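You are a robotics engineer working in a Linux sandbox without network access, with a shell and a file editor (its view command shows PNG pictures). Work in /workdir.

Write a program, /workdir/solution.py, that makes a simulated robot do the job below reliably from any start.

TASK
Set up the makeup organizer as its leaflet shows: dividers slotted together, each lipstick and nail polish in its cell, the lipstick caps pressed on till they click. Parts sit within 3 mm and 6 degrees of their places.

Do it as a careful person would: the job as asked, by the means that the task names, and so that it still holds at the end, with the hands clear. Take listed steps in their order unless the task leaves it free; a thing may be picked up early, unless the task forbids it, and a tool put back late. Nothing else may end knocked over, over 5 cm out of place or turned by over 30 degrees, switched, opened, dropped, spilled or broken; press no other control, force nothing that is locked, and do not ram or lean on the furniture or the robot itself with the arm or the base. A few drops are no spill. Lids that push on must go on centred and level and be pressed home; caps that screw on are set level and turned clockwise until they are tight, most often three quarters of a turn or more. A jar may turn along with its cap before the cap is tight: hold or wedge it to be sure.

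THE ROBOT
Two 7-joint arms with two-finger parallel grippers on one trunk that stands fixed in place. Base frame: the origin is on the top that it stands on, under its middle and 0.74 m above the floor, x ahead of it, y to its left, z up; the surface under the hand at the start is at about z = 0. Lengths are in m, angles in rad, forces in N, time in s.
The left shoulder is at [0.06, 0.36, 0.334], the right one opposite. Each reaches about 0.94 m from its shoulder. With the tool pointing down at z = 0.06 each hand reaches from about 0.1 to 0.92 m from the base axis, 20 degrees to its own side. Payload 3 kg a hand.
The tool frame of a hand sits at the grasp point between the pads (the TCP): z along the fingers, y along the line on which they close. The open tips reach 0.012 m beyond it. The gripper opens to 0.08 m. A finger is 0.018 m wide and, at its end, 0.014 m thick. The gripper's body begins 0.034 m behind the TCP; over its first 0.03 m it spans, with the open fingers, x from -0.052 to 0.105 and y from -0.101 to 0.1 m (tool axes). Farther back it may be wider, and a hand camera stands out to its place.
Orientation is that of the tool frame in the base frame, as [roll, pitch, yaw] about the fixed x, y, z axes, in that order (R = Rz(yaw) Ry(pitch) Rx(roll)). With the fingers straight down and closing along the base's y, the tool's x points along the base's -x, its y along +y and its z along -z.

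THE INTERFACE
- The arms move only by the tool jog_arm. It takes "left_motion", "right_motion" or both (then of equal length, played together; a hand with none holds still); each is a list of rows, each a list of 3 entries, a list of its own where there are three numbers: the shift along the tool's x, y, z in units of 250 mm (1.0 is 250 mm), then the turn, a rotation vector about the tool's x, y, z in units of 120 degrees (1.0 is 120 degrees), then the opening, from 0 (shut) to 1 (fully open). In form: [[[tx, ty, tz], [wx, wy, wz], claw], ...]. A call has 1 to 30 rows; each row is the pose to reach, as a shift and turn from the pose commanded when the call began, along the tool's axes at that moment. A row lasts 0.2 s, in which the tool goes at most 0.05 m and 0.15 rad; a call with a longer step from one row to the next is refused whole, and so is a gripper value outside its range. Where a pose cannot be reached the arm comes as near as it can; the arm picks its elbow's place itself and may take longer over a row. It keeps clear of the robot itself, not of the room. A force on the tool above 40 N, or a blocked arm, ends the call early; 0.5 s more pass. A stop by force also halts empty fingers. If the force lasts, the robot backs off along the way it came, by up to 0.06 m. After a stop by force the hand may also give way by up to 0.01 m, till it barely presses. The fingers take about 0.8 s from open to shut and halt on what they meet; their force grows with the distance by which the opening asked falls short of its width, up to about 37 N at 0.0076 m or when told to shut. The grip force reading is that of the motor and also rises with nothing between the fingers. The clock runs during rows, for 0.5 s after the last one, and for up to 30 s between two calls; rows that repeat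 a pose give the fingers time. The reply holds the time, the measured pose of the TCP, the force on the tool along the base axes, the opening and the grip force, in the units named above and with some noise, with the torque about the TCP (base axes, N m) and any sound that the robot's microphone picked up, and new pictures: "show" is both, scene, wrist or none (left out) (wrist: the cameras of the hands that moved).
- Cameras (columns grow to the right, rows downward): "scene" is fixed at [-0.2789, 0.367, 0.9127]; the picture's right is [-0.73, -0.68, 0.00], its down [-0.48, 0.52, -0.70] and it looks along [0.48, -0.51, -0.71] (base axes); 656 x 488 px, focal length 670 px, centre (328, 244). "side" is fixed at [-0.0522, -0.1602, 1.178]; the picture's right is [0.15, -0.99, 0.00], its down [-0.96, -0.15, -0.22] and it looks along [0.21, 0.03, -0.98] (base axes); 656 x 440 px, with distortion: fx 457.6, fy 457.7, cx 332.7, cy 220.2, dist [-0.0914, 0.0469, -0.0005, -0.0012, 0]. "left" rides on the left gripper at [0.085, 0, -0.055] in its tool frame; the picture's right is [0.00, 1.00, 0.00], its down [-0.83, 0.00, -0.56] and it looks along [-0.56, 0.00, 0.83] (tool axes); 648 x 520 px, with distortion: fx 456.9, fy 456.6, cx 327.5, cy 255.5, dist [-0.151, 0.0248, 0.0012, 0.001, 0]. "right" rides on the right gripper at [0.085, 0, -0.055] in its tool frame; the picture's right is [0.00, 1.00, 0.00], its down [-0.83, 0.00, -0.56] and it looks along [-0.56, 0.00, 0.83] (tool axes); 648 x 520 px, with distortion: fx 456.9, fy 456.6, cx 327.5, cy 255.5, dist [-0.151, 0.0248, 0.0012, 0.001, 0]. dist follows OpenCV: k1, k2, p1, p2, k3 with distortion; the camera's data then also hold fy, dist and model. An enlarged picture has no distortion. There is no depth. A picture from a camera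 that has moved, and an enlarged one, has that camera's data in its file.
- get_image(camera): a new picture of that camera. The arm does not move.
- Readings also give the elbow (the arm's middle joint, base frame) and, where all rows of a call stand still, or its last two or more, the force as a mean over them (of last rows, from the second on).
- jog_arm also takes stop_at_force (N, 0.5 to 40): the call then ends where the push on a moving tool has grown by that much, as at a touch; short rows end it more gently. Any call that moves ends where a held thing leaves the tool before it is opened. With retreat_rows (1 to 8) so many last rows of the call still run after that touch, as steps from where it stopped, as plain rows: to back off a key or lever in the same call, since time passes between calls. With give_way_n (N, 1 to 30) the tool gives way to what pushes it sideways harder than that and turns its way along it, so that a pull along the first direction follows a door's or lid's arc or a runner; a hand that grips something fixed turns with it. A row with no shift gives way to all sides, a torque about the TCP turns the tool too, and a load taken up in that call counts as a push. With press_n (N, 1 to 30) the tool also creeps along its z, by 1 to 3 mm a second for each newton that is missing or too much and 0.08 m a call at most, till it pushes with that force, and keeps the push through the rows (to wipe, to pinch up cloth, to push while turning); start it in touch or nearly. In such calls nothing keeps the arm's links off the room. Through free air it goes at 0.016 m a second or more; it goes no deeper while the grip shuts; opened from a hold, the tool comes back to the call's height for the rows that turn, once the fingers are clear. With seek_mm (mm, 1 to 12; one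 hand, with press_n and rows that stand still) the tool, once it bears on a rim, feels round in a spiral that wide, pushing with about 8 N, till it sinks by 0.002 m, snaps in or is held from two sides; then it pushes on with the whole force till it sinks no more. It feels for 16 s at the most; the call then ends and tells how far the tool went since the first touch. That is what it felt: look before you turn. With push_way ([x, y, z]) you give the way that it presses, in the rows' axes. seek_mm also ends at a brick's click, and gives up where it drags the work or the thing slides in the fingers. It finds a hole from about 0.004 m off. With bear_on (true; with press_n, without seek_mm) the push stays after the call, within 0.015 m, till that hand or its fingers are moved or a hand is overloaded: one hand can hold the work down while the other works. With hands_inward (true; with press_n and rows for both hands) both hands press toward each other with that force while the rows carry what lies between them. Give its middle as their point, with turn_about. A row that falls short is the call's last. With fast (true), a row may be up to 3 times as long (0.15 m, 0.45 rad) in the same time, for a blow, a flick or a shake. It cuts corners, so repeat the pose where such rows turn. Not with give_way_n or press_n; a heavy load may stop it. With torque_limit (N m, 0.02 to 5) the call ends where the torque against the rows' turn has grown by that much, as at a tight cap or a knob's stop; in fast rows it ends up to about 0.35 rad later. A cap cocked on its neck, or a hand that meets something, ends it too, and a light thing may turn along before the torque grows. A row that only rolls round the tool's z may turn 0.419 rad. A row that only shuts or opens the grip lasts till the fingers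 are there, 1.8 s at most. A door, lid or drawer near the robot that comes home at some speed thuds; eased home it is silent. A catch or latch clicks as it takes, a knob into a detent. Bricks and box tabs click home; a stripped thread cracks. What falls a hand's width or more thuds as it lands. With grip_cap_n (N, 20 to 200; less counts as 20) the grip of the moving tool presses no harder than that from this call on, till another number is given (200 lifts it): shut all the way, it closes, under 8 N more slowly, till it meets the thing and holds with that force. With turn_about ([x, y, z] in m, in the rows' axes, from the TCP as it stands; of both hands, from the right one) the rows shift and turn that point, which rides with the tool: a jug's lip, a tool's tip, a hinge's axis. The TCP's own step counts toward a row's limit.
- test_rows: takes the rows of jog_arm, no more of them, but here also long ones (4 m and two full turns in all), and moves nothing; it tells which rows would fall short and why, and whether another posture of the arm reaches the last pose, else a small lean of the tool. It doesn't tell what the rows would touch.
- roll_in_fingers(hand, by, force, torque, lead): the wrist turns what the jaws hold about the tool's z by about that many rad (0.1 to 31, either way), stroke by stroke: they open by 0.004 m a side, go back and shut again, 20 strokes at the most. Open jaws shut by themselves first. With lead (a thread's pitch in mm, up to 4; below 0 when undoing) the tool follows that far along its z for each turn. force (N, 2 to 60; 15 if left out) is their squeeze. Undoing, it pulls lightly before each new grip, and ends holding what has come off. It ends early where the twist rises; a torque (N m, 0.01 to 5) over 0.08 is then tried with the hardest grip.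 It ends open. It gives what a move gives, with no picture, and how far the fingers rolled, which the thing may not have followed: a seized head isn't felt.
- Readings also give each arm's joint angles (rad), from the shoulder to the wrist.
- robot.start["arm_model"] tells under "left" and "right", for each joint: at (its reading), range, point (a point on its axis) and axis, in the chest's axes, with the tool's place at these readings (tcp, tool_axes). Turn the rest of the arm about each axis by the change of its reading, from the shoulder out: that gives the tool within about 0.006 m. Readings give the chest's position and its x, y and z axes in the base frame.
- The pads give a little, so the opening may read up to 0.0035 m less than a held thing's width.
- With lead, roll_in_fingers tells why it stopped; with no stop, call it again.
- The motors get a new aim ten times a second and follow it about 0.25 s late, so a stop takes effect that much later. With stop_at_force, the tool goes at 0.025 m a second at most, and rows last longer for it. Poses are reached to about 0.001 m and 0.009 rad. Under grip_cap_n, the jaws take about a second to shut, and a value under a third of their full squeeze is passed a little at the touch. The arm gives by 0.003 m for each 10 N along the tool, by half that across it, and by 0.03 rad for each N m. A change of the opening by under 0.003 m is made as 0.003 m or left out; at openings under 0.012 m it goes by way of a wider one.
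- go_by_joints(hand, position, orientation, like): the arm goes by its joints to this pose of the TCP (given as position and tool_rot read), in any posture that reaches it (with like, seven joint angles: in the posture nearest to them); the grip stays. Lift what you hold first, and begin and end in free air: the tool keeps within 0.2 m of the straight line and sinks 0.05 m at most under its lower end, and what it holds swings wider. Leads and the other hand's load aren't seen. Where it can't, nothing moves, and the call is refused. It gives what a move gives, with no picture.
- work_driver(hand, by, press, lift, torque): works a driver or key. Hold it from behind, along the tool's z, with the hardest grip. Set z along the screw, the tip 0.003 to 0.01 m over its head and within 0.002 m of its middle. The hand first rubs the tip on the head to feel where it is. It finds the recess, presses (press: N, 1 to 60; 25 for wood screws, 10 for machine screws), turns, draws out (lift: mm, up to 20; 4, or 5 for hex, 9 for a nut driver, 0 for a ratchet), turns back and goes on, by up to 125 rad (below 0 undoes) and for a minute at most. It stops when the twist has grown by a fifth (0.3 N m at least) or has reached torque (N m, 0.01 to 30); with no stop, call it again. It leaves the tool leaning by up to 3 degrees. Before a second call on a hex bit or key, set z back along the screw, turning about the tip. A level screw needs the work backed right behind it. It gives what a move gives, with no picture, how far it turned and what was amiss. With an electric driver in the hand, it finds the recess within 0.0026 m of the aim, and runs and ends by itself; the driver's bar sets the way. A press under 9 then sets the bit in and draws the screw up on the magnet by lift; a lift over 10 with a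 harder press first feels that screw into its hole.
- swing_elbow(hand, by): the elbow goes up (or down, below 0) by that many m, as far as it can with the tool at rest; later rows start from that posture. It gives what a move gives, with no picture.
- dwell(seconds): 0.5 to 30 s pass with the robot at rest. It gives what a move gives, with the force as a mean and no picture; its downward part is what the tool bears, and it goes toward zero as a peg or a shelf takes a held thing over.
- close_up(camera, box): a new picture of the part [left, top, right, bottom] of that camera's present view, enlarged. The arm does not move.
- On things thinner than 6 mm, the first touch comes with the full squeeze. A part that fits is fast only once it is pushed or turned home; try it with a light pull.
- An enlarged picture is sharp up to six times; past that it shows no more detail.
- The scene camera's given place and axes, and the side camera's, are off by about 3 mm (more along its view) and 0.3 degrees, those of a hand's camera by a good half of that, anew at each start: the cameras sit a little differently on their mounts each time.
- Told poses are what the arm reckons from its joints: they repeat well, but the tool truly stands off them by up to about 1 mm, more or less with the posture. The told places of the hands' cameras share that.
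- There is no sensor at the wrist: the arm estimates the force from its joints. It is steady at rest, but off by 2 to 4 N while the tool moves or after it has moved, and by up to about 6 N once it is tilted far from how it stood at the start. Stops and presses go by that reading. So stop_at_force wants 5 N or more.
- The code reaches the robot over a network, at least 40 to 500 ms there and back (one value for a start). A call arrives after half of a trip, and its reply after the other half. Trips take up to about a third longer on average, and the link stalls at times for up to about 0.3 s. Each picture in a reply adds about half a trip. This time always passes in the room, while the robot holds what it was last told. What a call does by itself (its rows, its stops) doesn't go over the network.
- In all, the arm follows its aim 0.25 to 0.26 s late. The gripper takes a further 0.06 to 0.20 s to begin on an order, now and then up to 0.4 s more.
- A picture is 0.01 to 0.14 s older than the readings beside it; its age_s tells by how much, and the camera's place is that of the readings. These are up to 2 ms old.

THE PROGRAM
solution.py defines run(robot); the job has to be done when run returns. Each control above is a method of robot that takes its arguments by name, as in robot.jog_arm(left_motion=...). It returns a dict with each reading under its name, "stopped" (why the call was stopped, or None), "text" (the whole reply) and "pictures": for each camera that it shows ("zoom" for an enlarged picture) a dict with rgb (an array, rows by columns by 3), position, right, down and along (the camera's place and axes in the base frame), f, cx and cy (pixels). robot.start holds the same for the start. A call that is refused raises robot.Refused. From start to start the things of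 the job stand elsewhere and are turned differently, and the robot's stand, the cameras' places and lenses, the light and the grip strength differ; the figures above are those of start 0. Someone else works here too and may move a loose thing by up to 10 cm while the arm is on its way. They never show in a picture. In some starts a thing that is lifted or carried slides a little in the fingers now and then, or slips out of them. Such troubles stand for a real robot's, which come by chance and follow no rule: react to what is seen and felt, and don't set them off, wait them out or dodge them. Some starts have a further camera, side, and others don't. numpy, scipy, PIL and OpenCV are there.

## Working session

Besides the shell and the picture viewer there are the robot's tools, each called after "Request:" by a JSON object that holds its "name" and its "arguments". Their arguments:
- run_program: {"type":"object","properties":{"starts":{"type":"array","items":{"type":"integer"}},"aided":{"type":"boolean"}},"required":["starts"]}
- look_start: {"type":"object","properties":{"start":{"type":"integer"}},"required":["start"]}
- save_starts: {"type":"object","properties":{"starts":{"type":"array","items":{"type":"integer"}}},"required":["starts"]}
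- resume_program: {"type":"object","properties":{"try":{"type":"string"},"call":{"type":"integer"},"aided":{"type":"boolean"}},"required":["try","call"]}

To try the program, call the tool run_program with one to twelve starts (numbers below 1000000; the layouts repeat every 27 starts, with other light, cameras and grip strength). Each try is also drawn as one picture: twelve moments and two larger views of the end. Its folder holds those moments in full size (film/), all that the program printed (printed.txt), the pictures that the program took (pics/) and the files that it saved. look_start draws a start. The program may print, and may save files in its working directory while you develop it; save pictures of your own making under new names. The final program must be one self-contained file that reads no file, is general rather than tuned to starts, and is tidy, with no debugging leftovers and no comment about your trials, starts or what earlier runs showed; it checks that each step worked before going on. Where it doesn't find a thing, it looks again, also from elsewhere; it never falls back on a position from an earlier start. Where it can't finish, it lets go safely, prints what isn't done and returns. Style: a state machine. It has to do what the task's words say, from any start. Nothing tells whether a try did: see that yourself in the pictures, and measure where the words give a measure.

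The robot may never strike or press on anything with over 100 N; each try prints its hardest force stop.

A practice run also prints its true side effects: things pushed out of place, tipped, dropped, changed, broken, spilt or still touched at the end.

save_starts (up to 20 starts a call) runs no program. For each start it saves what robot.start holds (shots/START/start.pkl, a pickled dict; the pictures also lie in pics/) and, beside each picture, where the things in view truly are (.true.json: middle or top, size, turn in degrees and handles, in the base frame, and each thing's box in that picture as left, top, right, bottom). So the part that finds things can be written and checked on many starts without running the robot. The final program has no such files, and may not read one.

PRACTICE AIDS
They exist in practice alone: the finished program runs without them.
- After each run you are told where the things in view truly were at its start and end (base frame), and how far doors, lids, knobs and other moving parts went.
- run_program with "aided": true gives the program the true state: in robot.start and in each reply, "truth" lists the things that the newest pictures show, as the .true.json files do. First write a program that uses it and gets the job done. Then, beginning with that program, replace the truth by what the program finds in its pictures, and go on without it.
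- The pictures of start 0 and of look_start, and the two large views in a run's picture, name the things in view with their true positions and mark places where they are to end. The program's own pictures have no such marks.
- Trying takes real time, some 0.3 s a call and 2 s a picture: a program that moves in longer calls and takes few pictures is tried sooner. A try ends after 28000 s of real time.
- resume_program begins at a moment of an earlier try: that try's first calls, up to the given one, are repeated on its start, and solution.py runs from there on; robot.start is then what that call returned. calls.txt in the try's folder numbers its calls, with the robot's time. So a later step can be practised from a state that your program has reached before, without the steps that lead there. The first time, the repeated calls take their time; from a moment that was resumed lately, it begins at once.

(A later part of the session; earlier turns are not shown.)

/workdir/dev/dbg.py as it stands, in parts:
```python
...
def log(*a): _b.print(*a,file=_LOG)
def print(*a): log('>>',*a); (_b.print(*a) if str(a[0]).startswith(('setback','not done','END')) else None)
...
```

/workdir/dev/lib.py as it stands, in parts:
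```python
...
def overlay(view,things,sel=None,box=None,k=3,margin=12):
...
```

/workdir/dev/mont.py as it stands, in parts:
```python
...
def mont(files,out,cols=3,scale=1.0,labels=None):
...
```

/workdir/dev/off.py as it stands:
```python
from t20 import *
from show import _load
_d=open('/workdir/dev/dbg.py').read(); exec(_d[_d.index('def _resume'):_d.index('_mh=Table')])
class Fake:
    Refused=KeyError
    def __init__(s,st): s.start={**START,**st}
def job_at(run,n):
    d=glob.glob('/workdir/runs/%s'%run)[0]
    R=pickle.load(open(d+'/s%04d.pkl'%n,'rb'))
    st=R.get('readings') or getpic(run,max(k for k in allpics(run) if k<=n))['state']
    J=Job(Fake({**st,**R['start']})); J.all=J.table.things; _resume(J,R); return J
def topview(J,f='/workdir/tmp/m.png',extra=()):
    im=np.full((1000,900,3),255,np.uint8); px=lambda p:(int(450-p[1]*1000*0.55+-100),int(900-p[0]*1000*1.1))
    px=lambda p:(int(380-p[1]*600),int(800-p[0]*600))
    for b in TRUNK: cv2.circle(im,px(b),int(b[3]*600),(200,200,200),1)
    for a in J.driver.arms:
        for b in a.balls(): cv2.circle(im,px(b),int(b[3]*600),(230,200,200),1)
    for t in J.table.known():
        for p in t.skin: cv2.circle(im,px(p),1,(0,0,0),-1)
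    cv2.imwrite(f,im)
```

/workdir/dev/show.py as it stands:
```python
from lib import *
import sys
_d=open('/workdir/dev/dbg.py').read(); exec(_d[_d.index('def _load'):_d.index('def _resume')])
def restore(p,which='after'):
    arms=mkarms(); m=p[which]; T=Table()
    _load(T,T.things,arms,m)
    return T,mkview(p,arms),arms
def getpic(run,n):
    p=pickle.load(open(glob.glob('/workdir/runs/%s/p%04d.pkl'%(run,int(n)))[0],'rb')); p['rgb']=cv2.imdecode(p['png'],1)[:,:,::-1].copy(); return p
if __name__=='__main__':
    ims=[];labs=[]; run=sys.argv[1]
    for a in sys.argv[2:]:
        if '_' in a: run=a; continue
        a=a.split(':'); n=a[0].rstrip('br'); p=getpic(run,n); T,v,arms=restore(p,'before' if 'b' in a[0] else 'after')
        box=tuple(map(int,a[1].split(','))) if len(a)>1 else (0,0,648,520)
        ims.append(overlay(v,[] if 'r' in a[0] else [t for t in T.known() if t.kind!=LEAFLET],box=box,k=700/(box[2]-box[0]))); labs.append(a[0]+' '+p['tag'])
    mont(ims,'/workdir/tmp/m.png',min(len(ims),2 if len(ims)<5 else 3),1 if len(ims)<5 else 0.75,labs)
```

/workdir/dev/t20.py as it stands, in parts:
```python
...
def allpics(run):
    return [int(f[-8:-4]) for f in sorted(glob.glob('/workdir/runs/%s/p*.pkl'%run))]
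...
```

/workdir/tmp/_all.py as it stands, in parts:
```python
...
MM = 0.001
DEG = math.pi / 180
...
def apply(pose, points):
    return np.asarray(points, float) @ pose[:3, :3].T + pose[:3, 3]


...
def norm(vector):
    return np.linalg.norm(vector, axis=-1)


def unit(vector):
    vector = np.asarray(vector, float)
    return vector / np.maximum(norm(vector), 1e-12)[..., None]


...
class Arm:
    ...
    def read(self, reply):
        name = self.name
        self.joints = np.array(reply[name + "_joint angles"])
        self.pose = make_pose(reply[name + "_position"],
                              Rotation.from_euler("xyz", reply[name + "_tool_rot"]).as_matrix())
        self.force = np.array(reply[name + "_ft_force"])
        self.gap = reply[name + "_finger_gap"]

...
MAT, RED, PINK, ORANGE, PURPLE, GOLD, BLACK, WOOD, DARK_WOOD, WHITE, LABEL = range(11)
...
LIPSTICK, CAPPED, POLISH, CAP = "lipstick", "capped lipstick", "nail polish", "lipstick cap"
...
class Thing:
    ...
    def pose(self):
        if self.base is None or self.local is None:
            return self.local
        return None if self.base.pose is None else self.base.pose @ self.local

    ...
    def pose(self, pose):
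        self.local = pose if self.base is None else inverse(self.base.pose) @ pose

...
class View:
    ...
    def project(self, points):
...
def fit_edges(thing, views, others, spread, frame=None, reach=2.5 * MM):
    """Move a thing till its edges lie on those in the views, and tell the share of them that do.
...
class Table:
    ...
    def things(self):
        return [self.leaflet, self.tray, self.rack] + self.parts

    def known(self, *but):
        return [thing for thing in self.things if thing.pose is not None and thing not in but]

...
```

View /workdir/tmp/m.png

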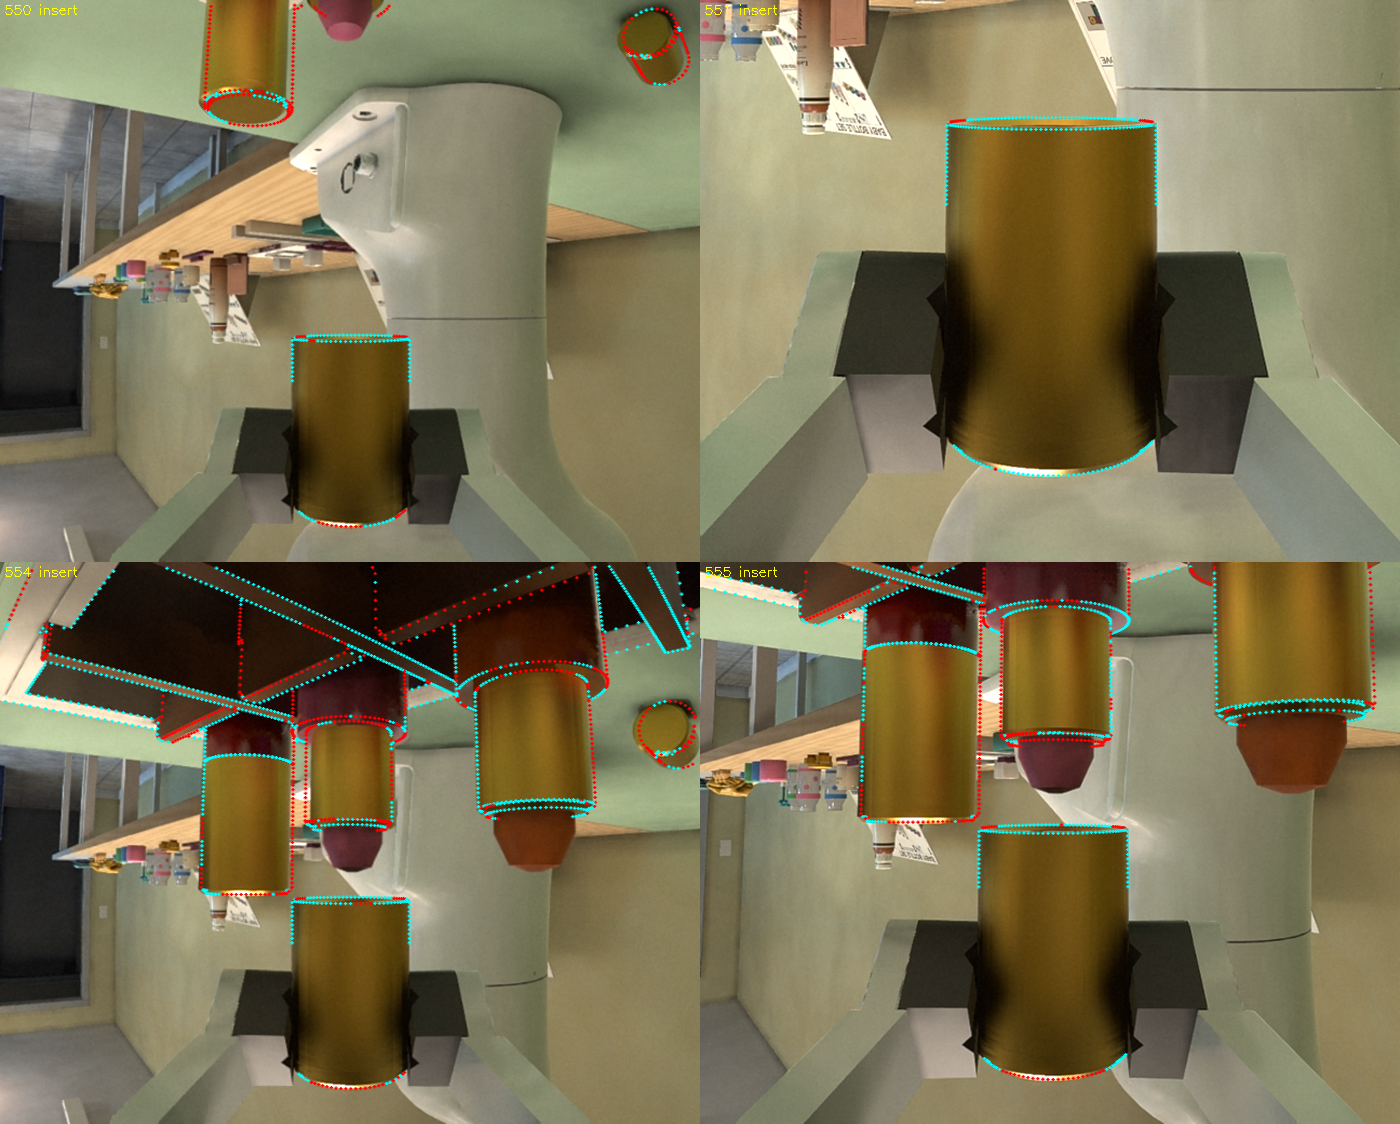

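```bash
cd /workdir/dev; export OMP_NUM_THREADS=1; cat t31.py | head -40; cat lib.py | head -60; cat > /tmp/a.py <<'E'
from off import *
from show import *
import re
rows=[]
for d in sorted(glob.glob('/workdir/runs/019_*')):
    run=os.path.basename(d); L=open(d+'/log.txt').read().split('\n'); last=None; tag=None
    for l in L:
        m=re.match(r'INSERT #(\d+) \S+ (.*) (left|right) tilt (\d+)',l)
        if m: tag=m.groups(); pics=[]
        m=re.match(r'\s+#(\d+) picture',l)
        if m and tag: pics.append(int(m.group(1)))
        if l.startswith('>> inserted lipstick cap'):
            p=getpic(run,pics[-1]); T,v,arms=restore(p,'after'); T0,_,arms0=restore(getpic(run,pics[0]),'before')
            arm=arms[tag[2]]; cap=arm.load
            k=min([k for k,t in enumerate(T.things) if t.kind==LIPSTICK],key=lambda k:norm((T.things[k].middle-cap.middle)[:2])); lip=T.things[k]
            tr=lambda th,nm: min([t for t in p['truth'] if t['name']==nm],key=lambda t:norm(th.middle-t['centre']))['centre'] if any(t['name']==nm for t in p['truth']) else np.full(3,np.nan)
            f=unit((lip.middle-v.eye)*(1,1,0)); s=np.cross((0,0,1),f); R=np.array([f,s,(0,0,1)])
            el=R@(lip.middle-tr(lip,lip.name))*1e3; ec=R@(cap.middle-tr(cap,cap.name))*1e3
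            prior=apply(T.tray.pose@T0.things[k].local,lip.shape.middle); ep=R@(prior-tr(lip,lip.name))*1e3
            et=R@(T.tray.middle-tr(T.tray,'makeup organizer'))*1e3
            print(run[9:],pics[-1],tag[2][0],tag[3],lip.name[:4],'lip',el.round(1),'prior',ep.round(1),'tray',et.round(1),'cap',ec.round(1) if norm(ec)<9 else '-',l.split()[-1])
E
./py /tmp/a.py
```

```text
# replay measure_held over runs, compare with truth
from t20 import *
import multiprocessing as mp
def one(run):
    out=[]; hold=None; prev=None
    for n in allpics(run):
        p=pickle.load(open('/workdir/runs/%s/p%04d.pkl'%(run,n),'rb'))
        if p['tag'] in('approach','check'): hold=None
        if p['tag'] not in('carry','insert','set_down') or p['f']<470: continue
        p=getpic(run,n); T,v,arms=restore(p,'before'); a=v.arm; th=a.load
        if th is None or not p['truth']: continue
        if hold is not None: th.hold=hold
        h0=th.hold; t0=time.time(); s=T.measure_held(th,v); hold=th.hold
        c=[t for t in p['truth'] if t['name']==th.name]
        t=min(c,key=lambda t:norm(np.array(t['centre'])-th.middle)) if c else None
        if t is None or norm(th.middle-t['centre'])>0.02: e=np.zeros(3); dt=0; d0=0
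        else:
            e=(apply(th.local,th.shape.middle)-apply(inverse(a.pose),t['centre']))*1e3; dt=math.acos(min(1,th.pose[2,2]))/DEG-t['tilt']
            d0=norm(apply(h0,th.shape.middle)-apply(inverse(a.pose),t['centre']))*1e3
        out.append((run,n,p['tag'],th.kind,s,e,dt,hold is not h0,twist_between(np.eye(4),th.local@inverse(h0))*S,time.time()-t0,d0))
    return out
if __name__=='__main__':
    runs=[os.path.basename(d) for g in sys.argv[1:] for d in sorted(glob.glob('/workdir/runs/'+g))]
    with mp.Pool(2) as P: R=sum(P.map(one,runs,1),[])
    pickle.dump(R,open('/workdir/tmp/held.pkl','wb'))
    for r in R:
        if r[7] or norm(r[5])>2 or abs(r[6])>1.7: print(r[0],r[1],r[2][:3],r[3][:12],'s=%.2f'%r[4],'err',r[5].round(1),'dtilt %.1f'%r[6],'SLIP'*r[7],r[8][[0,2,4]].round(1),'true %.1f'%r[10])
    for k in(LONG,SHORT,LIPSTICK,CAP,POLISH):
        Q=[r for r in R if r[3]==k]
        if Q: E=np.array([r[5] for r in Q]); print(k,len(Q),'s pct',np.percentile([r[4] for r in Q],[2,10,50]).round(2),'mean',E.mean(0).round(2),'sd',E.std(0).round(2),'tilt rms %.2f'%np.sqrt(np.mean([r[6]**2 for r in Q])),'t %.2f'%np.mean([r[9] for r in Q]))
import glob,os,pickle,time
_src=''.join(open(f).read() for f in sorted(glob.glob(os.path.dirname(os.path.abspath(__file__))+'/src/*.py')))
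open('/workdir/tmp/_all.py','w').write(_src)
exec(compile(_src,'/workdir/tmp/_all.py','exec'))
from load import loadrun; from mont import mont
np.set_printoptions(precision=3, suppress=True, linewidth=200)
ALLT=pickle.load(open('/workdir/dev/allt.pkl','rb'))
START=pickle.load(open('/workdir/shots/0/start.pkl','rb'))
def mkarms(): return {n:Arm(n,START) for n in('left','right')}
def mkview(p,arms):
    for a in arms.values(): a.read(p['state'])
    a=arms[p['camera']]; o=[b for b in arms.values() if b is not a][0]
    v=View(p,a,np.concatenate([TRUNK,a.balls()[BALL_LINK<=1],o.balls()])); v.rgb=p['rgb']; v.size=np.array(v.rgb.shape[1::-1]); return v
def truth_things(T):
    out=[]
    inv={v:k for k,v in COLOURS.items()}
    for t in T:
        n=t['name'];c=np.array(t['centre']);col=inv.get(n.split()[0])
        kind={'makeup organizer':TRAY}.get(n,n if not col else n.split(' ',1)[1])
        try: th=Thing(kind,col)
        except Exception: continue
        if kind not in (TRAY,LONG,SHORT,CAP,LIPSTICK,POLISH): continue
        R=turn(Z,t['yaw']*DEG)
        if kind==CAP and t['tilt']>45: R=R@turn(Y,t['tilt']*DEG)
        th.pose=shift(*c)@R@shift(*-th.shape.middle); out.append(th)
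    return out
def overlay(view,things,sel=None,box=None,k=3,margin=12):
    im=view.rgb[:,:,::-1].astype(np.uint8)
    os_=[Outline(t,view,[o for o in things if o is not t],2) for t in (sel or things)]
    if box is None:
        px=np.concatenate([o.pixels for o in os_]+[np.zeros((0,2))])
        if not len(px): return im
        lo=np.maximum(px.min(0)-margin,0).astype(int);hi=np.minimum(px.max(0)+margin,view.size).astype(int)
    else: lo,hi=np.array(box[:2]),np.array(box[2:])
    if k>20: k=k/(hi-lo).max()
    im=im[lo[1]:hi[1],lo[0]:hi[0]]; im=np.clip(im*(200/max(np.percentile(im,98),60)),0,255).astype(np.uint8)
    im=cv2.resize(im,None,fx=k,fy=k,interpolation=cv2.INTER_CUBIC)
    for o in os_:
        s=o.support(np.zeros(len(o.points)))
        for p,v in zip(o.pixels,s):
            q=((p-lo+0.5)*k-0.5)*16
            cv2.circle(im,(int(q[0]),int(q[1])),16,(255,255,0) if v>0.5 else (0,0,255),-1,cv2.LINE_AA,4)
    return im
0 406 r 44 red  lip [ 0.7  0.  -0.7] prior [-0.1 -0.5 -0.1] tray [-0.4  0.3 -0.5] cap [0.4 0.1 0.3] 10.2
0 489 r 52 pink lip [-2.5  0.5  0.3] prior [ 0.4 -0.2 -0.5] tray [ 0.4 -0.2 -0.8] cap - 19.6
0 548 r 52 pink lip [-3.3  0.5  0.6] prior [ 0.4 -0.1 -0.2] tray [-0.  -0.4 -0.7] cap - 19.4
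0 607 r 52 pink lip [-2.8  0.4  0.4] prior [ 0.1  0.2 -0.2] tray [-0.2 -0.1 -0.7] cap - 18.1
0 697 r 52 pink lip [-3.1  0.4  0.5] prior [-0.3  0.3 -0.1] tray [-0.3  0.1 -0.6] cap - 19.4
0 782 l 0 pink lip [-0.5 -0.3 -0.2] prior [-0.3 -0.4 -0.6] tray [-0.4 -0.3 -0.8] cap - 9.6
0 859 r 52 oran lip [ 0.  -0.2 -0.9] prior [-0.2 -0.5 -0.6] tray [ 0.  -0.1 -0.9] cap [-0.8  0.2  0.2] 9.7
1 471 r 44 red  lip [ 0.5 -0.6 -1.7] prior [-0.3 -0.7 -1.3] tray [-0.2  0.5 -1.4] cap - 9.7
1 555 r 52 pink lip [-2.4 -1.1 -0.3] prior [-0.8 -0.5 -1.2] tray [-0.1  0.4 -1.4] cap [ 1.  -1.  -0.5] 19.1
1 568 r 52 pink lip [-2.4 -0.9 -0.5] prior [-2.4 -0.9 -0.4] tray [-0.1  0.6 -1.5] cap [ 0.1 -0.3 -0.2] 18.5
1 581 r 52 pink lip [-0.6 -1.2 -0.8] prior [-2.4 -1.1 -0.6] tray [-0.1  0.3 -1.5] cap [ 0.4 -1.  -0.3] 18.3
1 594 r 52 pink lip [-2.4 -0.2 -0.5] prior [-0.2 -0.2 -0.8] tray [-0.3  0.5 -1.5] cap [ 0.2 -0.6 -0.8] 19.5
1 607 r 52 pink lip [-2.3 -0.2 -0.5] prior [-2.3 -0.2 -0.5] tray [-0.3  0.5 -1.6] cap [ 0.7 -0.4 -0.2] 19.5
1 620 r 52 pink lip [-2.4 -0.2 -0.3] prior [-2.2 -0.2 -0.3] tray [-0.2  0.6 -1.3] cap [ 0.7 -0.7  0.1] 17.7
1 633 r 52 pink lip [-2.7 -0.1 -0.5] prior [-2.7 -0.1 -0.5] tray [-0.4  0.6 -1.5] cap [ 0.2  0.1 -0.4] 19.4
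1 673 r 52 pink lip [-2.  -0.9 -0.5] prior [-1.8 -0.8 -0.4] tray [-0.3  0.5 -1.5] cap [-0.4 -0.9 -0.4] 19.6
1 733 r 52 pink lip [-2.3 -1.  -0.6] prior [-0.5 -0.5 -1.4] tray [-0.5  0.5 -1.6] cap [ 0.1 -1.  -0.3] 19.5
1 793 r 52 pink lip [-2.  -0.9 -0.4] prior [-0.2 -0.4 -1.3] tray [-0.1  0.5 -1.4] cap [-0.  -1.  -0.9] 19.4
12 588 l 44 red  lip [-0.3  0.5 -1.4] prior [-0.2  0.1 -1.2] tray [-1.   0.8 -1.3] cap [ 0.1  0.8 -1. ] 10.1
12 637 l 52 pink lip [ 0.2  1.  -1.6] prior [-0.8  0.8 -1.2] tray [-1.1  0.7 -1.4] cap [-0.4  0.8 -0.7] 10.2
12 723 r 52 oran lip [ 1.3  0.4 -1.1] prior [ 1.   0.7 -0.8] tray [ 0.6  0.7 -1.1] cap - 9.7
12 808 r 52 purp lip [-1.7  0.3 -0.2] prior [ 1.4  0.1 -1.1] tray [ 1.1  0.3 -1.3] cap [ 1.1  0.3 -0.4] 19.0
12 865 r 43 purp lip [ 0.8  0.2 -1.2] prior [ 0.3  0.5 -1.3] tray [ 0.9  0.5 -1.3] cap [-0.1  0.5 -0.6] 10.0
13 387 r 44 red  lip [ 0.9  0.5 -1.3] prior [ 0.8  0.5 -1.1] tray [ 0.8  0.3 -1.5] cap [ 0.3 -0.4 -0.3] 10.4
13 439 r 44 pink lip [ 0.5 -0.1 -1.3] prior [ 0.5 -0.  -1.4] tray [ 0.6  0.6 -1.5] cap [ 0.3 -0.3 -0.2] 10.0
13 518 l 52 oran lip [ 0.4 -0.6 -0.7] prior [-0.  -0.8 -0.6] tray [-0.7 -0.7 -0.9] cap [ 0.3  0.3 -0.6] 10.1
13 601 r 52 purp lip [-4.8  1.5  0.7] prior [ 0.1  0.7 -0.7] tray [ 0.2  1.  -0.8] cap - 18.7
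13 660 r 52 purp lip [-4.   0.9  0.6] prior [ 0.6  0.4 -0.9] tray [ 0.5  1.1 -1. ] cap - 18.8
13 719 r 52 purp lip [-4.4  0.7  0.6] prior [-0.2  0.4 -0.8] tray [ 0.2  1.1 -0.9] cap - 19.1
13 803 r 52 purp lip [-5.   0.7  1. ] prior [-0.4  0.3 -0.5] tray [ 0.3  1.  -0.6] cap - 18.7
13 898 r 52 purp lip [ 0.8 -0.2 -0.9] prior [ 0.3 -0.  -0.8] tray [ 0.4  0.9 -0.8] cap - 10.0
14 408 r 38 red  lip [ 1.1  0.7 -1.5] prior [ 0.5  0.8 -1.2] tray [ 0.7 -0.  -1.2] cap [ 0.4  0.6 -0.6] 10.5
14 462 r 52 pink lip [ 1.7  0.  -1.2] prior [ 0.7 -0.2 -0.8] tray [ 0.7 -0.  -1. ] cap [ 0.9  0.3 -0.5] 10.0
14 549 r 52 oran lip [ 1.   0.8 -1.3] prior [ 0.1  0.5 -0.9] tray [ 0.6  0.  -1.2] cap [ 0.6  0.3 -0.9] 10.1
14 656 r 52 purp lip [ 1.6  0.8 -1.1] prior [ 0.9  1.4 -1. ] tray [ 1.   0.1 -1.2] cap - 10.3
15 439 r 52 red  lip [ 0.1 -0.1 -0.8] prior [ 0.1  0.2 -0.9] tray [ 1.2  0.2 -1.1] cap [ 0.5 -0.3  0.3] 9.7
15 575 l 44 pink lip [ 0.5 -0.4 -1. ] prior [-1.1  0.4 -0.7] tray [-1.   0.7 -0.8] cap [ 0.1 -0.1 -0.2] 10.2
16 444 r 44 red  lip [ 1.6 -0.2 -1.7] prior [ 1.1 -0.1 -1.5] tray [ 0.8 -0.6 -1.5] cap [-0.2 -0.4 -0.8] 19.4
16 457 r 44 red  lip [ 1.4 -0.  -1.3] prior [ 2.  -0.  -1.5] tray [ 1.2 -0.4 -1.4] cap [ 0.6  0.3 -0.9] 18.6
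16 470 r 44 red  lip [ 1.4 -0.2 -1.5] prior [ 1.1 -0.3 -1.5] tray [ 0.9 -0.7 -1.6] cap [ 0.5 -0.1 -1.1] 10.2
16 565 r 52 pink lip [ 1.5 -0.3 -1.4] prior [ 0.3  0.2 -1.1] tray [ 0.5 -0.1 -1.3] cap [ 0.5 -0.3  0.1] 9.8
16 643 l 52 oran lip [-0.1 -0.7 -1. ] prior [-0.  -0.5 -0.8] tray [ 0.3 -0.4 -1. ] cap [0.7 0.4 0.2] 10.7
16 729 r 53 purp lip [ 1.6 -0.3 -1.2] prior [ 0.9 -0.2 -1.2] tray [ 1.2 -0.7 -1.1] cap - 9.9
17 484 r 44 red  lip [ 0.5 -0.5 -0.8] prior [ 0.1 -0.3 -0.6] tray [ 0.  -0.6 -0.6] cap [ 0.4 -0.8  0. ] 9.9
17 541 r 44 pink lip [ 1.3 -0.4 -0.8] prior [ 0.9 -0.4 -0.6] tray [ 0.9 -0.5 -0.9] cap - 10.2
17 666 l 52 oran lip [-0.3 -0.4 -0.7] prior [-0.5 -0.3 -0.2] tray [-0.3 -0.4 -0.8] cap [ 0.1 -0.8  0.7] 9.9
18 593 r 44 red  lip [ 0.8  0.8 -1.4] prior [ 1.   0.9 -0.9] tray [-0.3  0.9 -1.1] cap - 10.2
18 667 r 44 pink lip [ 2.5  1.  -2. ] prior [ 0.1  1.4 -1.6] tray [-0.2  0.7 -1.9] cap [-0.3  1.2 -0.8] 20.4
18 680 r 44 pink lip [ 2.2  1.  -1.7] prior [ 2.3  1.1 -1.6] tray [-0.4  0.7 -1.7] cap [-0.   0.9 -0.7] 20.1
18 693 r 44 pink lip [ 2.7  0.6 -2. ] prior [ 2.5  0.7 -2. ] tray [-0.1  0.6 -1.9] cap [-0.2  1.  -0.7] 19.0
18 706 r 44 pink lip [ 1.2  0.9 -1.6] prior [ 2.2  0.4 -1.2] tray [-0.6  0.9 -1.3] cap [ 0.5  0.9 -0.8] 10.2
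18 786 l 44 oran lip [-0.2  0.  -0.9] prior [-0.3  0.3 -0.8] tray [-1.1 -0.7 -1. ] cap [-0.6  0.3 -0.2] 9.8
18 870 l 44 purp lip [ 0.1  0.2 -0.7] prior [ 0.6  0.4 -0.6] tray [-0.8 -0.7 -0.8] cap [-0.6 -0.3  0.5] 9.9
2 430 r 44 red  lip [-1.   0.5 -0.7] prior [-1.8  0.4 -0.4] tray [-0.8  0.5 -0.5] cap [-0.4  0.5  0.5] 10.1
2 481 r 52 pink lip [-0.3  0.8 -0.8] prior [-1.   0.2 -0.3] tray [-1.   0.3 -0.6] cap [-0.6  0.9  0.1] 10.4
2 561 r 52 oran lip [ 0.2  0.9 -0.9] prior [-0.5  0.6 -0.5] tray [-0.4  0.5 -0.7] cap [-0.4  0.8  0.1] 9.9
2 647 r 52 purp lip [ 0.7  0.8 -0.9] prior [-0.2  0.7 -0.3] tray [-0.3  0.6 -0.9] cap - 10.1
3 462 r 44 red  lip [ 0.7  0.4 -0.9] prior [ 0.4  0.6 -0.7] tray [-0.4  0.5 -0.7] cap [-0.2 -0.   0. ] 9.7
3 516 r 44 pink lip [ 0.1  0.7 -0.4] prior [ 0.2  0.9 -0.4] tray [-0.5  0.6 -0.6] cap - 9.7
3 595 l 52 oran lip [ 0.  -0.7 -0.6] prior [-0.6 -0.3 -0.5] tray [-0.6 -0.6 -0.7] cap [-0.4 -0.4  0.4] 9.8
5 431 r 52 red  lip [ 1.1 -0.1 -0.9] prior [ 0.7 -0.3 -0.8] tray [ 0.5 -0.  -1.2] cap [-0.   0.1 -0.3] 10.3
5 515 l 52 pink lip [ 0.5  0.2 -1. ] prior [ 0.8 -0.4 -0.8] tray [ 0.4 -0.1 -0.9] cap [-0.4  0.2  0. ] 10.0
5 595 l 52 oran lip [ 0.3 -0.1 -0.6] prior [-1.1  0.8 -0.3] tray [-1.   1.2 -0.4] cap - 9.9
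5 677 r 52 purp lip [-2.2  0.   0.3] prior [ 0.1 -0.2 -0.8] tray [ 0.6 -0.6 -0.5] cap [ 0.5 -0.5  0.5] 19.0
5 736 r 52 purp lip [ 0.3 -0.  -0.8] prior [ 0.2 -0.  -0.8] tray [ 0.5 -0.5 -0.7] cap [ 0.1 -0.6 -0.4] 10.5
```

```bash
cd /workdir/dev; export OMP_NUM_THREADS=1; cat > /tmp/a.py <<'E'
from off import *
from show import *
ims=[]
for run,n,n0,col in (('019_start1',555,550,PINK),('019_start13',601,596,PURPLE),('019_start14',462,457,PINK),('019_start16',565,560,PINK)):
    p=getpic(run,n); T,v,arms=restore(p,'after')
    n0=max(k for k in allpics(run) if k<n-3)
    T0,_,_=restore(getpic(run,n0-1),'before')
    k=[k for k,t in enumerate(T.things) if t.kind==LIPSTICK and t.colour==col][0]; lip=T.things[k]; lip.local=T0.things[k].local; m=lip.middle
    s=fit_edges(lip,[v],T.known(lip),(.4*MM,.4*MM,.3*MM,.1*DEG,.1*DEG,1*DEG),reach=1*MM); print(s,(lip.middle-m)*1e3)
    px=v.project(apply(lip.pose,(0,0,0.047))).astype(int); box=(px[0]-110,max(0,px[1]-120),px[0]+110,max(0,px[1]-120)+240)
    ims.append(overlay(v,T.known(T.leaflet),[lip],box=box,k=3))
mont(ims,'/workdir/tmp/m.png',2,1,['']*4)
E
./py /tmp/a.py
```

```text
0.8022091233725184 [-0.866  0.153  0.054]
0.7242456851755558 [-0.525 -0.064 -0.19 ]
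0.8415437497590718 [ 0.089 -0.255 -0.262]
0.7370261630222057 [-0.612 -0.281 -0.106]
```

View /workdir/tmp/m.png

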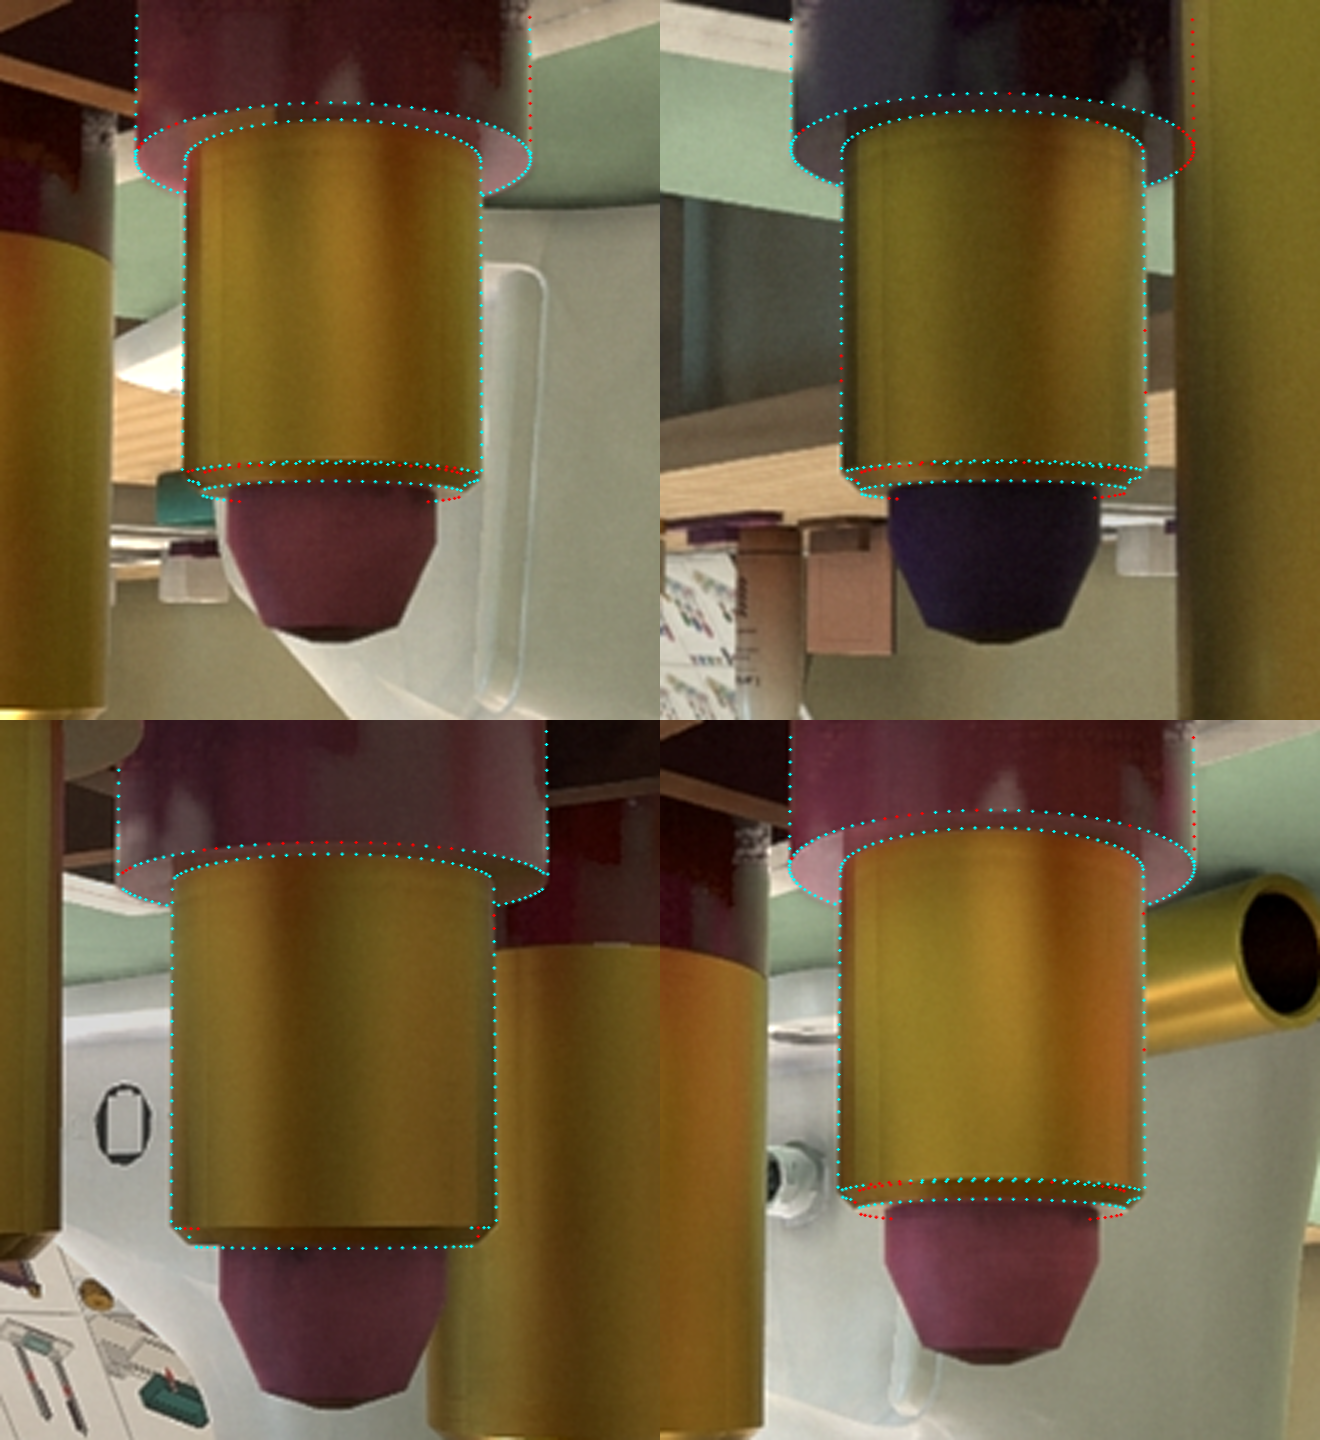

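```bash
cd /workdir/runs/019_start12; awk '/^APPROACH #123/,/^APPROACH #216/' log.txt | grep -v "^CHOOSE\|^RECOVER\|fit rack\|fit tray" | awk '/picture/{p=$1;next}{print (/held|fit/?p:""),$0}' | cut -c1-150 | sed 's/stopped in row.*/STOP/; s/  */ /g' | tail -62
```

```text
#151 held short divider s=0.82 [-0.1 -0.0 -0.1](0.01 -0.02 0.08) vs truth [0.3 -0.1 -0.5] tilt 0/0
 #152 264.5 jog r p[226.3 103.0 37.1] F[-1.5, -1.5, 6.8] gap 3.4/37 
#154 held short divider s=0.86 [-0.0 -0.1 1.8](0.00 -5.87 -0.02) vs truth [0.1 0.7 -4.1] tilt 6/0 SLIP
 >> inserted short divider left -3.5
 >> setback: the short divider did not go in
 #155 268.8 jog r p[226.0 102.3 64.1] F[-0.7, -0.1, -2.0] gap 3.4/37 
 #156 270.2 jog r p[225.4 102.3 119.2] F[-1.2, 1.2, -2.3] gap 3.4/37 
 CARRY #156 [270s] 
#158 held short divider s=0.77 [0.0 -0.1 -0.0](-0.15 0.00 0.16) vs truth [-0.8 0.9 -4.0] tilt 6/0
 INSERT #159 [272s] short divider right tilt 6
#161 held short divider s=0.70 [-0.1 -0.1 -0.0](-0.06 0.01 0.18) vs truth [-0.3 0.8 -4.8] tilt 0/6
 #162 275.5 jog r p[225.4 103.4 123.7] F[-0.5, -0.1, -0.3] gap 3.4/37 
 #163 279.8 jog r p[225.3 103.5 72.3] F[-0.7, -0.3, 1.7] gap 3.4/37 
#165 held short divider s=0.73 [-0.1 -0.0 -0.0](-0.02 0.02 0.13) vs truth [-0.2 0.7 -5.1] tilt 0/6
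 #166 284.2 jog r p[225.4 103.8 70.9] F[0.1, -1.2, 1.7] gap 3.4/37 
 #167 288.1 jog r p[225.5 104.4 56.2] F[-0.1, 0.6, 2.8] gap 3.4/37 
#169 held short divider s=0.75 [-0.1 -0.1 -0.0](-0.03 0.01 0.17) vs truth [0.1 0.6 -4.2] tilt 0/6
 #170 292.8 jog r p[225.3 104.4 45.0] F[-0.5, -0.6, 1.9] gap 3.4/37 STOP
 #171 295.5 jog r p[225.2 104.0 44.8] F[-0.7, -1.3, 1.2] gap 3.4/38 STOP
#173 held short divider s=0.70 [0.1 -0.1 -0.0](-0.01 -0.02 0.16) vs truth [-0.2 0.1 -4.6] tilt 0/6
 >> inserted short divider left 6.1
 >> setback: the short divider did not go in
 #174 300.2 jog r p[225.1 104.0 74.4] F[-0.2, 0.4, -2.0] gap 3.4/37 
 #175 301.7 jog r p[224.9 103.7 130.2] F[-1.5, 0.7, -1.2] gap 3.4/37 
 CARRY #175 [302s] 
#177 held short divider s=0.71 [-0.1 -0.1 -0.0](-0.10 0.01 0.18) vs truth [0.4 0.9 -4.2] tilt 0/6
 INSERT #178 [304s] short divider right tilt 6
#180 held short divider s=0.70 [-0.1 -0.1 -0.1](-0.09 0.00 0.19) vs truth [0.3 1.2 -4.7] tilt 0/6
 #181 308.3 jog r p[226.0 102.9 123.5] F[-1.5, 0.7, 1.2] gap 3.4/37 
 #182 312.6 jog r p[225.5 103.1 72.6] F[-0.8, 0.2, 1.0] gap 3.4/38 
#184 held short divider s=0.74 [-0.1 -0.0 -0.0](-0.03 0.01 0.15) vs truth [0.0 1.3 -4.7] tilt 0/6
 #185 316.8 jog r p[225.7 102.0 71.0] F[-0.3, 0.4, 0.8] gap 3.4/37 
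 #186 320.5 jog r p[225.7 102.5 56.4] F[-1.2, -0.2, 1.2] gap 3.4/37 
#188 held short divider s=0.65 [-0.1 -0.1 -0.1](-0.05 0.02 0.15) vs truth [0.2 0.7 -4.9] tilt 0/6
 #189 327.8 jog r p[225.1 102.7 48.0] F[-1.0, 1.4, -1.2] gap 3.4/37 STOP
 #190 331.4 jog r p[224.9 103.7 43.2] F[-2.2, 2.8, 1.4] gap 3.4/37 STOP
#192 held short divider s=0.73 [1.8 0.3 4.2](-0.00 -5.91 -0.13) vs truth [-0.6 1.1 -16.0] tilt 6/20 SLIP
 >> inserted short divider left -1.3
 >> setback: the short divider did not go in
 #193 341.8 jog r p[225.4 103.4 73.0] F[-0.6, 0.3, -2.7] gap 3.4/38 
 #194 343.3 jog r p[225.0 102.9 128.3] F[-1.3, -0.1, -2.9] gap 3.4/37 
 CARRY #194 [343s] 
#196 held short divider s=0.62 [0.0 0.2 -0.0](0.03 0.01 -0.20) vs truth [-0.6 0.2 -15.8] tilt 6/20
 INSERT #197 [350s] short divider right tilt 12
#199 held short divider s=0.62 [0.0 0.2 -0.0](0.03 0.01 -0.20) vs truth [-0.2 -0.7 -15.5] tilt 0/26
 #200 357.1 jog r p[224.7 105.5 127.5] F[-1.2, -0.1, -0.7] gap 3.4/37 
 #201 361.4 jog r p[224.5 105.7 76.5] F[-0.9, 0.7, 0.8] gap 3.4/37 
#203 held short divider s=0.63 [0.1 0.1 -0.0](0.03 0.02 -0.19) vs truth [0.7 -0.8 -15.8] tilt 0/26
 #204 369.5 jog r p[225.5 105.8 75.2] F[-1.6, 1.1, 1.1] gap 3.4/38 
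 #205 373.2 jog r p[225.1 105.5 60.2] F[-0.8, 0.9, 1.7] gap 3.4/37 
#207 held short divider s=0.74 [0.1 0.2 -0.0](0.03 0.03 -0.21) vs truth [0.3 -1.0 -16.0] tilt 0/26
 #208 377.5 jog r p[224.9 104.6 50.0] F[-0.8, 0.7, 0.8] gap 3.4/37 STOP
 #209 380.8 jog r p[225.3 105.0 42.2] F[-2.6, -9.5, 13.9] gap 3.4/37 
#211 held short divider s=0.72 [0.2 -0.1 -0.4](0.04 -3.27 -0.18) vs truth [-0.8 0.7 -16.9] tilt 4/25 SLIP
 >> inserted short divider left -1.3
 #212 388.2 jog r p[225.4 104.8 41.9] F[-1.1, -0.2, 1.3] gap 11.3/0 
 #213 390.9 jog r p[225.8 105.5 67.8] F[-1.2, 1.0, -1.7] gap 11.3/0 
 #214 392.4 jog r p[225.8 105.4 123.0] F[-2.2, 0.8, -1.5] gap 11.3/0 
 CHECK #214 [392s] 
#215 fit short divider s=0.72 d[0.0 0.0 0.0](0.0) vs truth [-0.9 0.3 -14.8] tilt 0/25
#216 fit short divider s=0.69 d[0.0 0.0 0.0](-0.0) vs truth [-0.9 0.3 -14.8] tilt 0/25
 APPROACH #216 [392s] short divider right tilt 0
```

```bash
cd /workdir/dev; export OMP_NUM_THREADS=1; ./py show.py 019_start12 151 154 158 173 192 216
```

```text
(no output)
```

View /workdir/tmp/m.png

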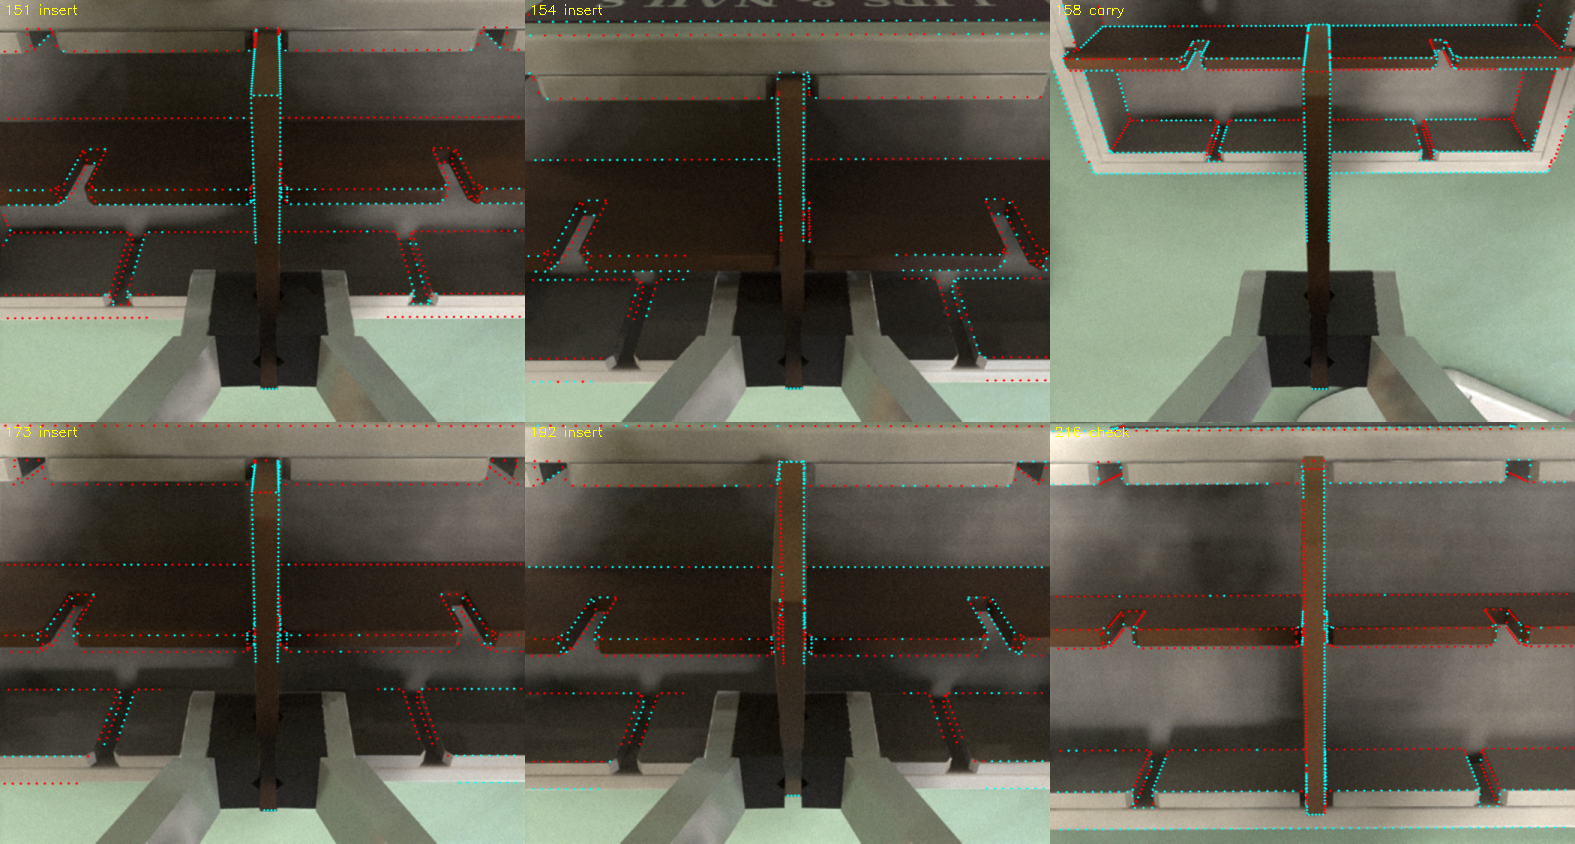

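```bash
cd /workdir/dev; export OMP_NUM_THREADS=1; ./sm '019_start2' 2000 | tail -4 | cut -c1-400; ./sm '019_start3' 2500 | tail -3| cut -c1-300; ./sm 019_start0 | tail -8 | cut -c1-500; ls /workdir/runs/019_start3 | grep -v pkl; ls /workdir/runs/019_start3/film; cat > /tmp/a.py <<'E'
import cv2,glob,numpy as np
ims=[]
for s in (2,3,15,17):
    f=sorted(glob.glob('/workdir/runs/019_start%d/film/*'%s))[-1]; print(f); im=cv2.imread(f); ims.append(cv2.resize(im,(800,int(800*im.shape[0]/im.shape[1]))))
cv2.imwrite('/workdir/tmp/m.png',np.vstack([np.hstack(ims[:2]),np.hstack(ims[2:])]))
E
./py /tmp/a.py
```

```text
== 019_start2: |#82 long R0|in -0.0; #123 short R0|in 0.0; #160 short R0|in -0.1; #196 short R0|in 0.5; #231 red lip R12|in -0.3; #263 pink lip L25|in -0.1; #300 orange lip R0|in -0.2; #335 purple lip R38|in 0.1; #402 cap R46|in 10.1|pr 0.3 True; #456 cap R38|in 10.4|pr 0.7 True; #506 cap R25|SD528 cap R25; #537 cap R38|in 9.9|pr 0.6 True; #586 cap L0|SD608 cap L0; #617 cap R38|in 10.1|pr 1.0 True
== 019_start3: |#72 long L0|in 0.4; #109 short R12|short s=0.87 [1.7 0.1 0.0](-0.03 -2.90 0.13) [-0.9 -0.6 -0.1] 3/0 SLIP|in -0.3; #150 short R0|in 0.3; #186 short R12|short s=0.85 [-0.0 0.0 -0.1](-0.06 0.00 0.22) [-0.7 -0.4 -0.2] 0/0 SLIP|in 17.8|!!short|in 22.3|!!short|in 0.7; #252 cap R52|SD270 c
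== 019_start0: |#73 long L0|long s=0.69 [0.3 0.2 0.9](0.04 3.60 0.05) [0.3 -0.7 0.8] 3/3 SLIP|in 0.7; #110 short L0|short s=0.80 [-1.8 0.2 0.4](-0.05 -3.44 0.21) [-0.2 -3.3 1.4] 3/0 SLIP|in 18.1|!!short|short s=0.87 [1.8 0.0 -0.3](0.01 3.33 -0.05) [0.2 -0.7 1.1] 0/0 SLIP|short s=0.87 [0.6 0.0 4.9](0.00 -3.46 -0.07) [-0.6 -0.3 -3.4] 4/0 SLIP|in -3.5; #161 short L0|short s=0.88 [2.4 0.3 0.1](-0.00 -3.17 0.03) [0.2 0.6 -0.5] 3/0 SLIP|in -1.1; #197 short L12|in 0.2; #235 red lip L0|in 0.2; #266 pink
calls.txt
film
film.png
log.txt
pics
printed.txt
solution.py
00_0s.png
01_47s.png
02_84s.png
03_125s.png
04_184s.png
05_257s.png
06_360s.png
07_506s.png
08_697s.png
09_816s.png
10_958s.png
11_1068s.png
/workdir/runs/019_start2/film/11_1303s.png
/workdir/runs/019_start3/film/11_1068s.png
/workdir/runs/019_start15/film/11_1051s.png
/workdir/runs/019_start17/film/11_1108s.png
```

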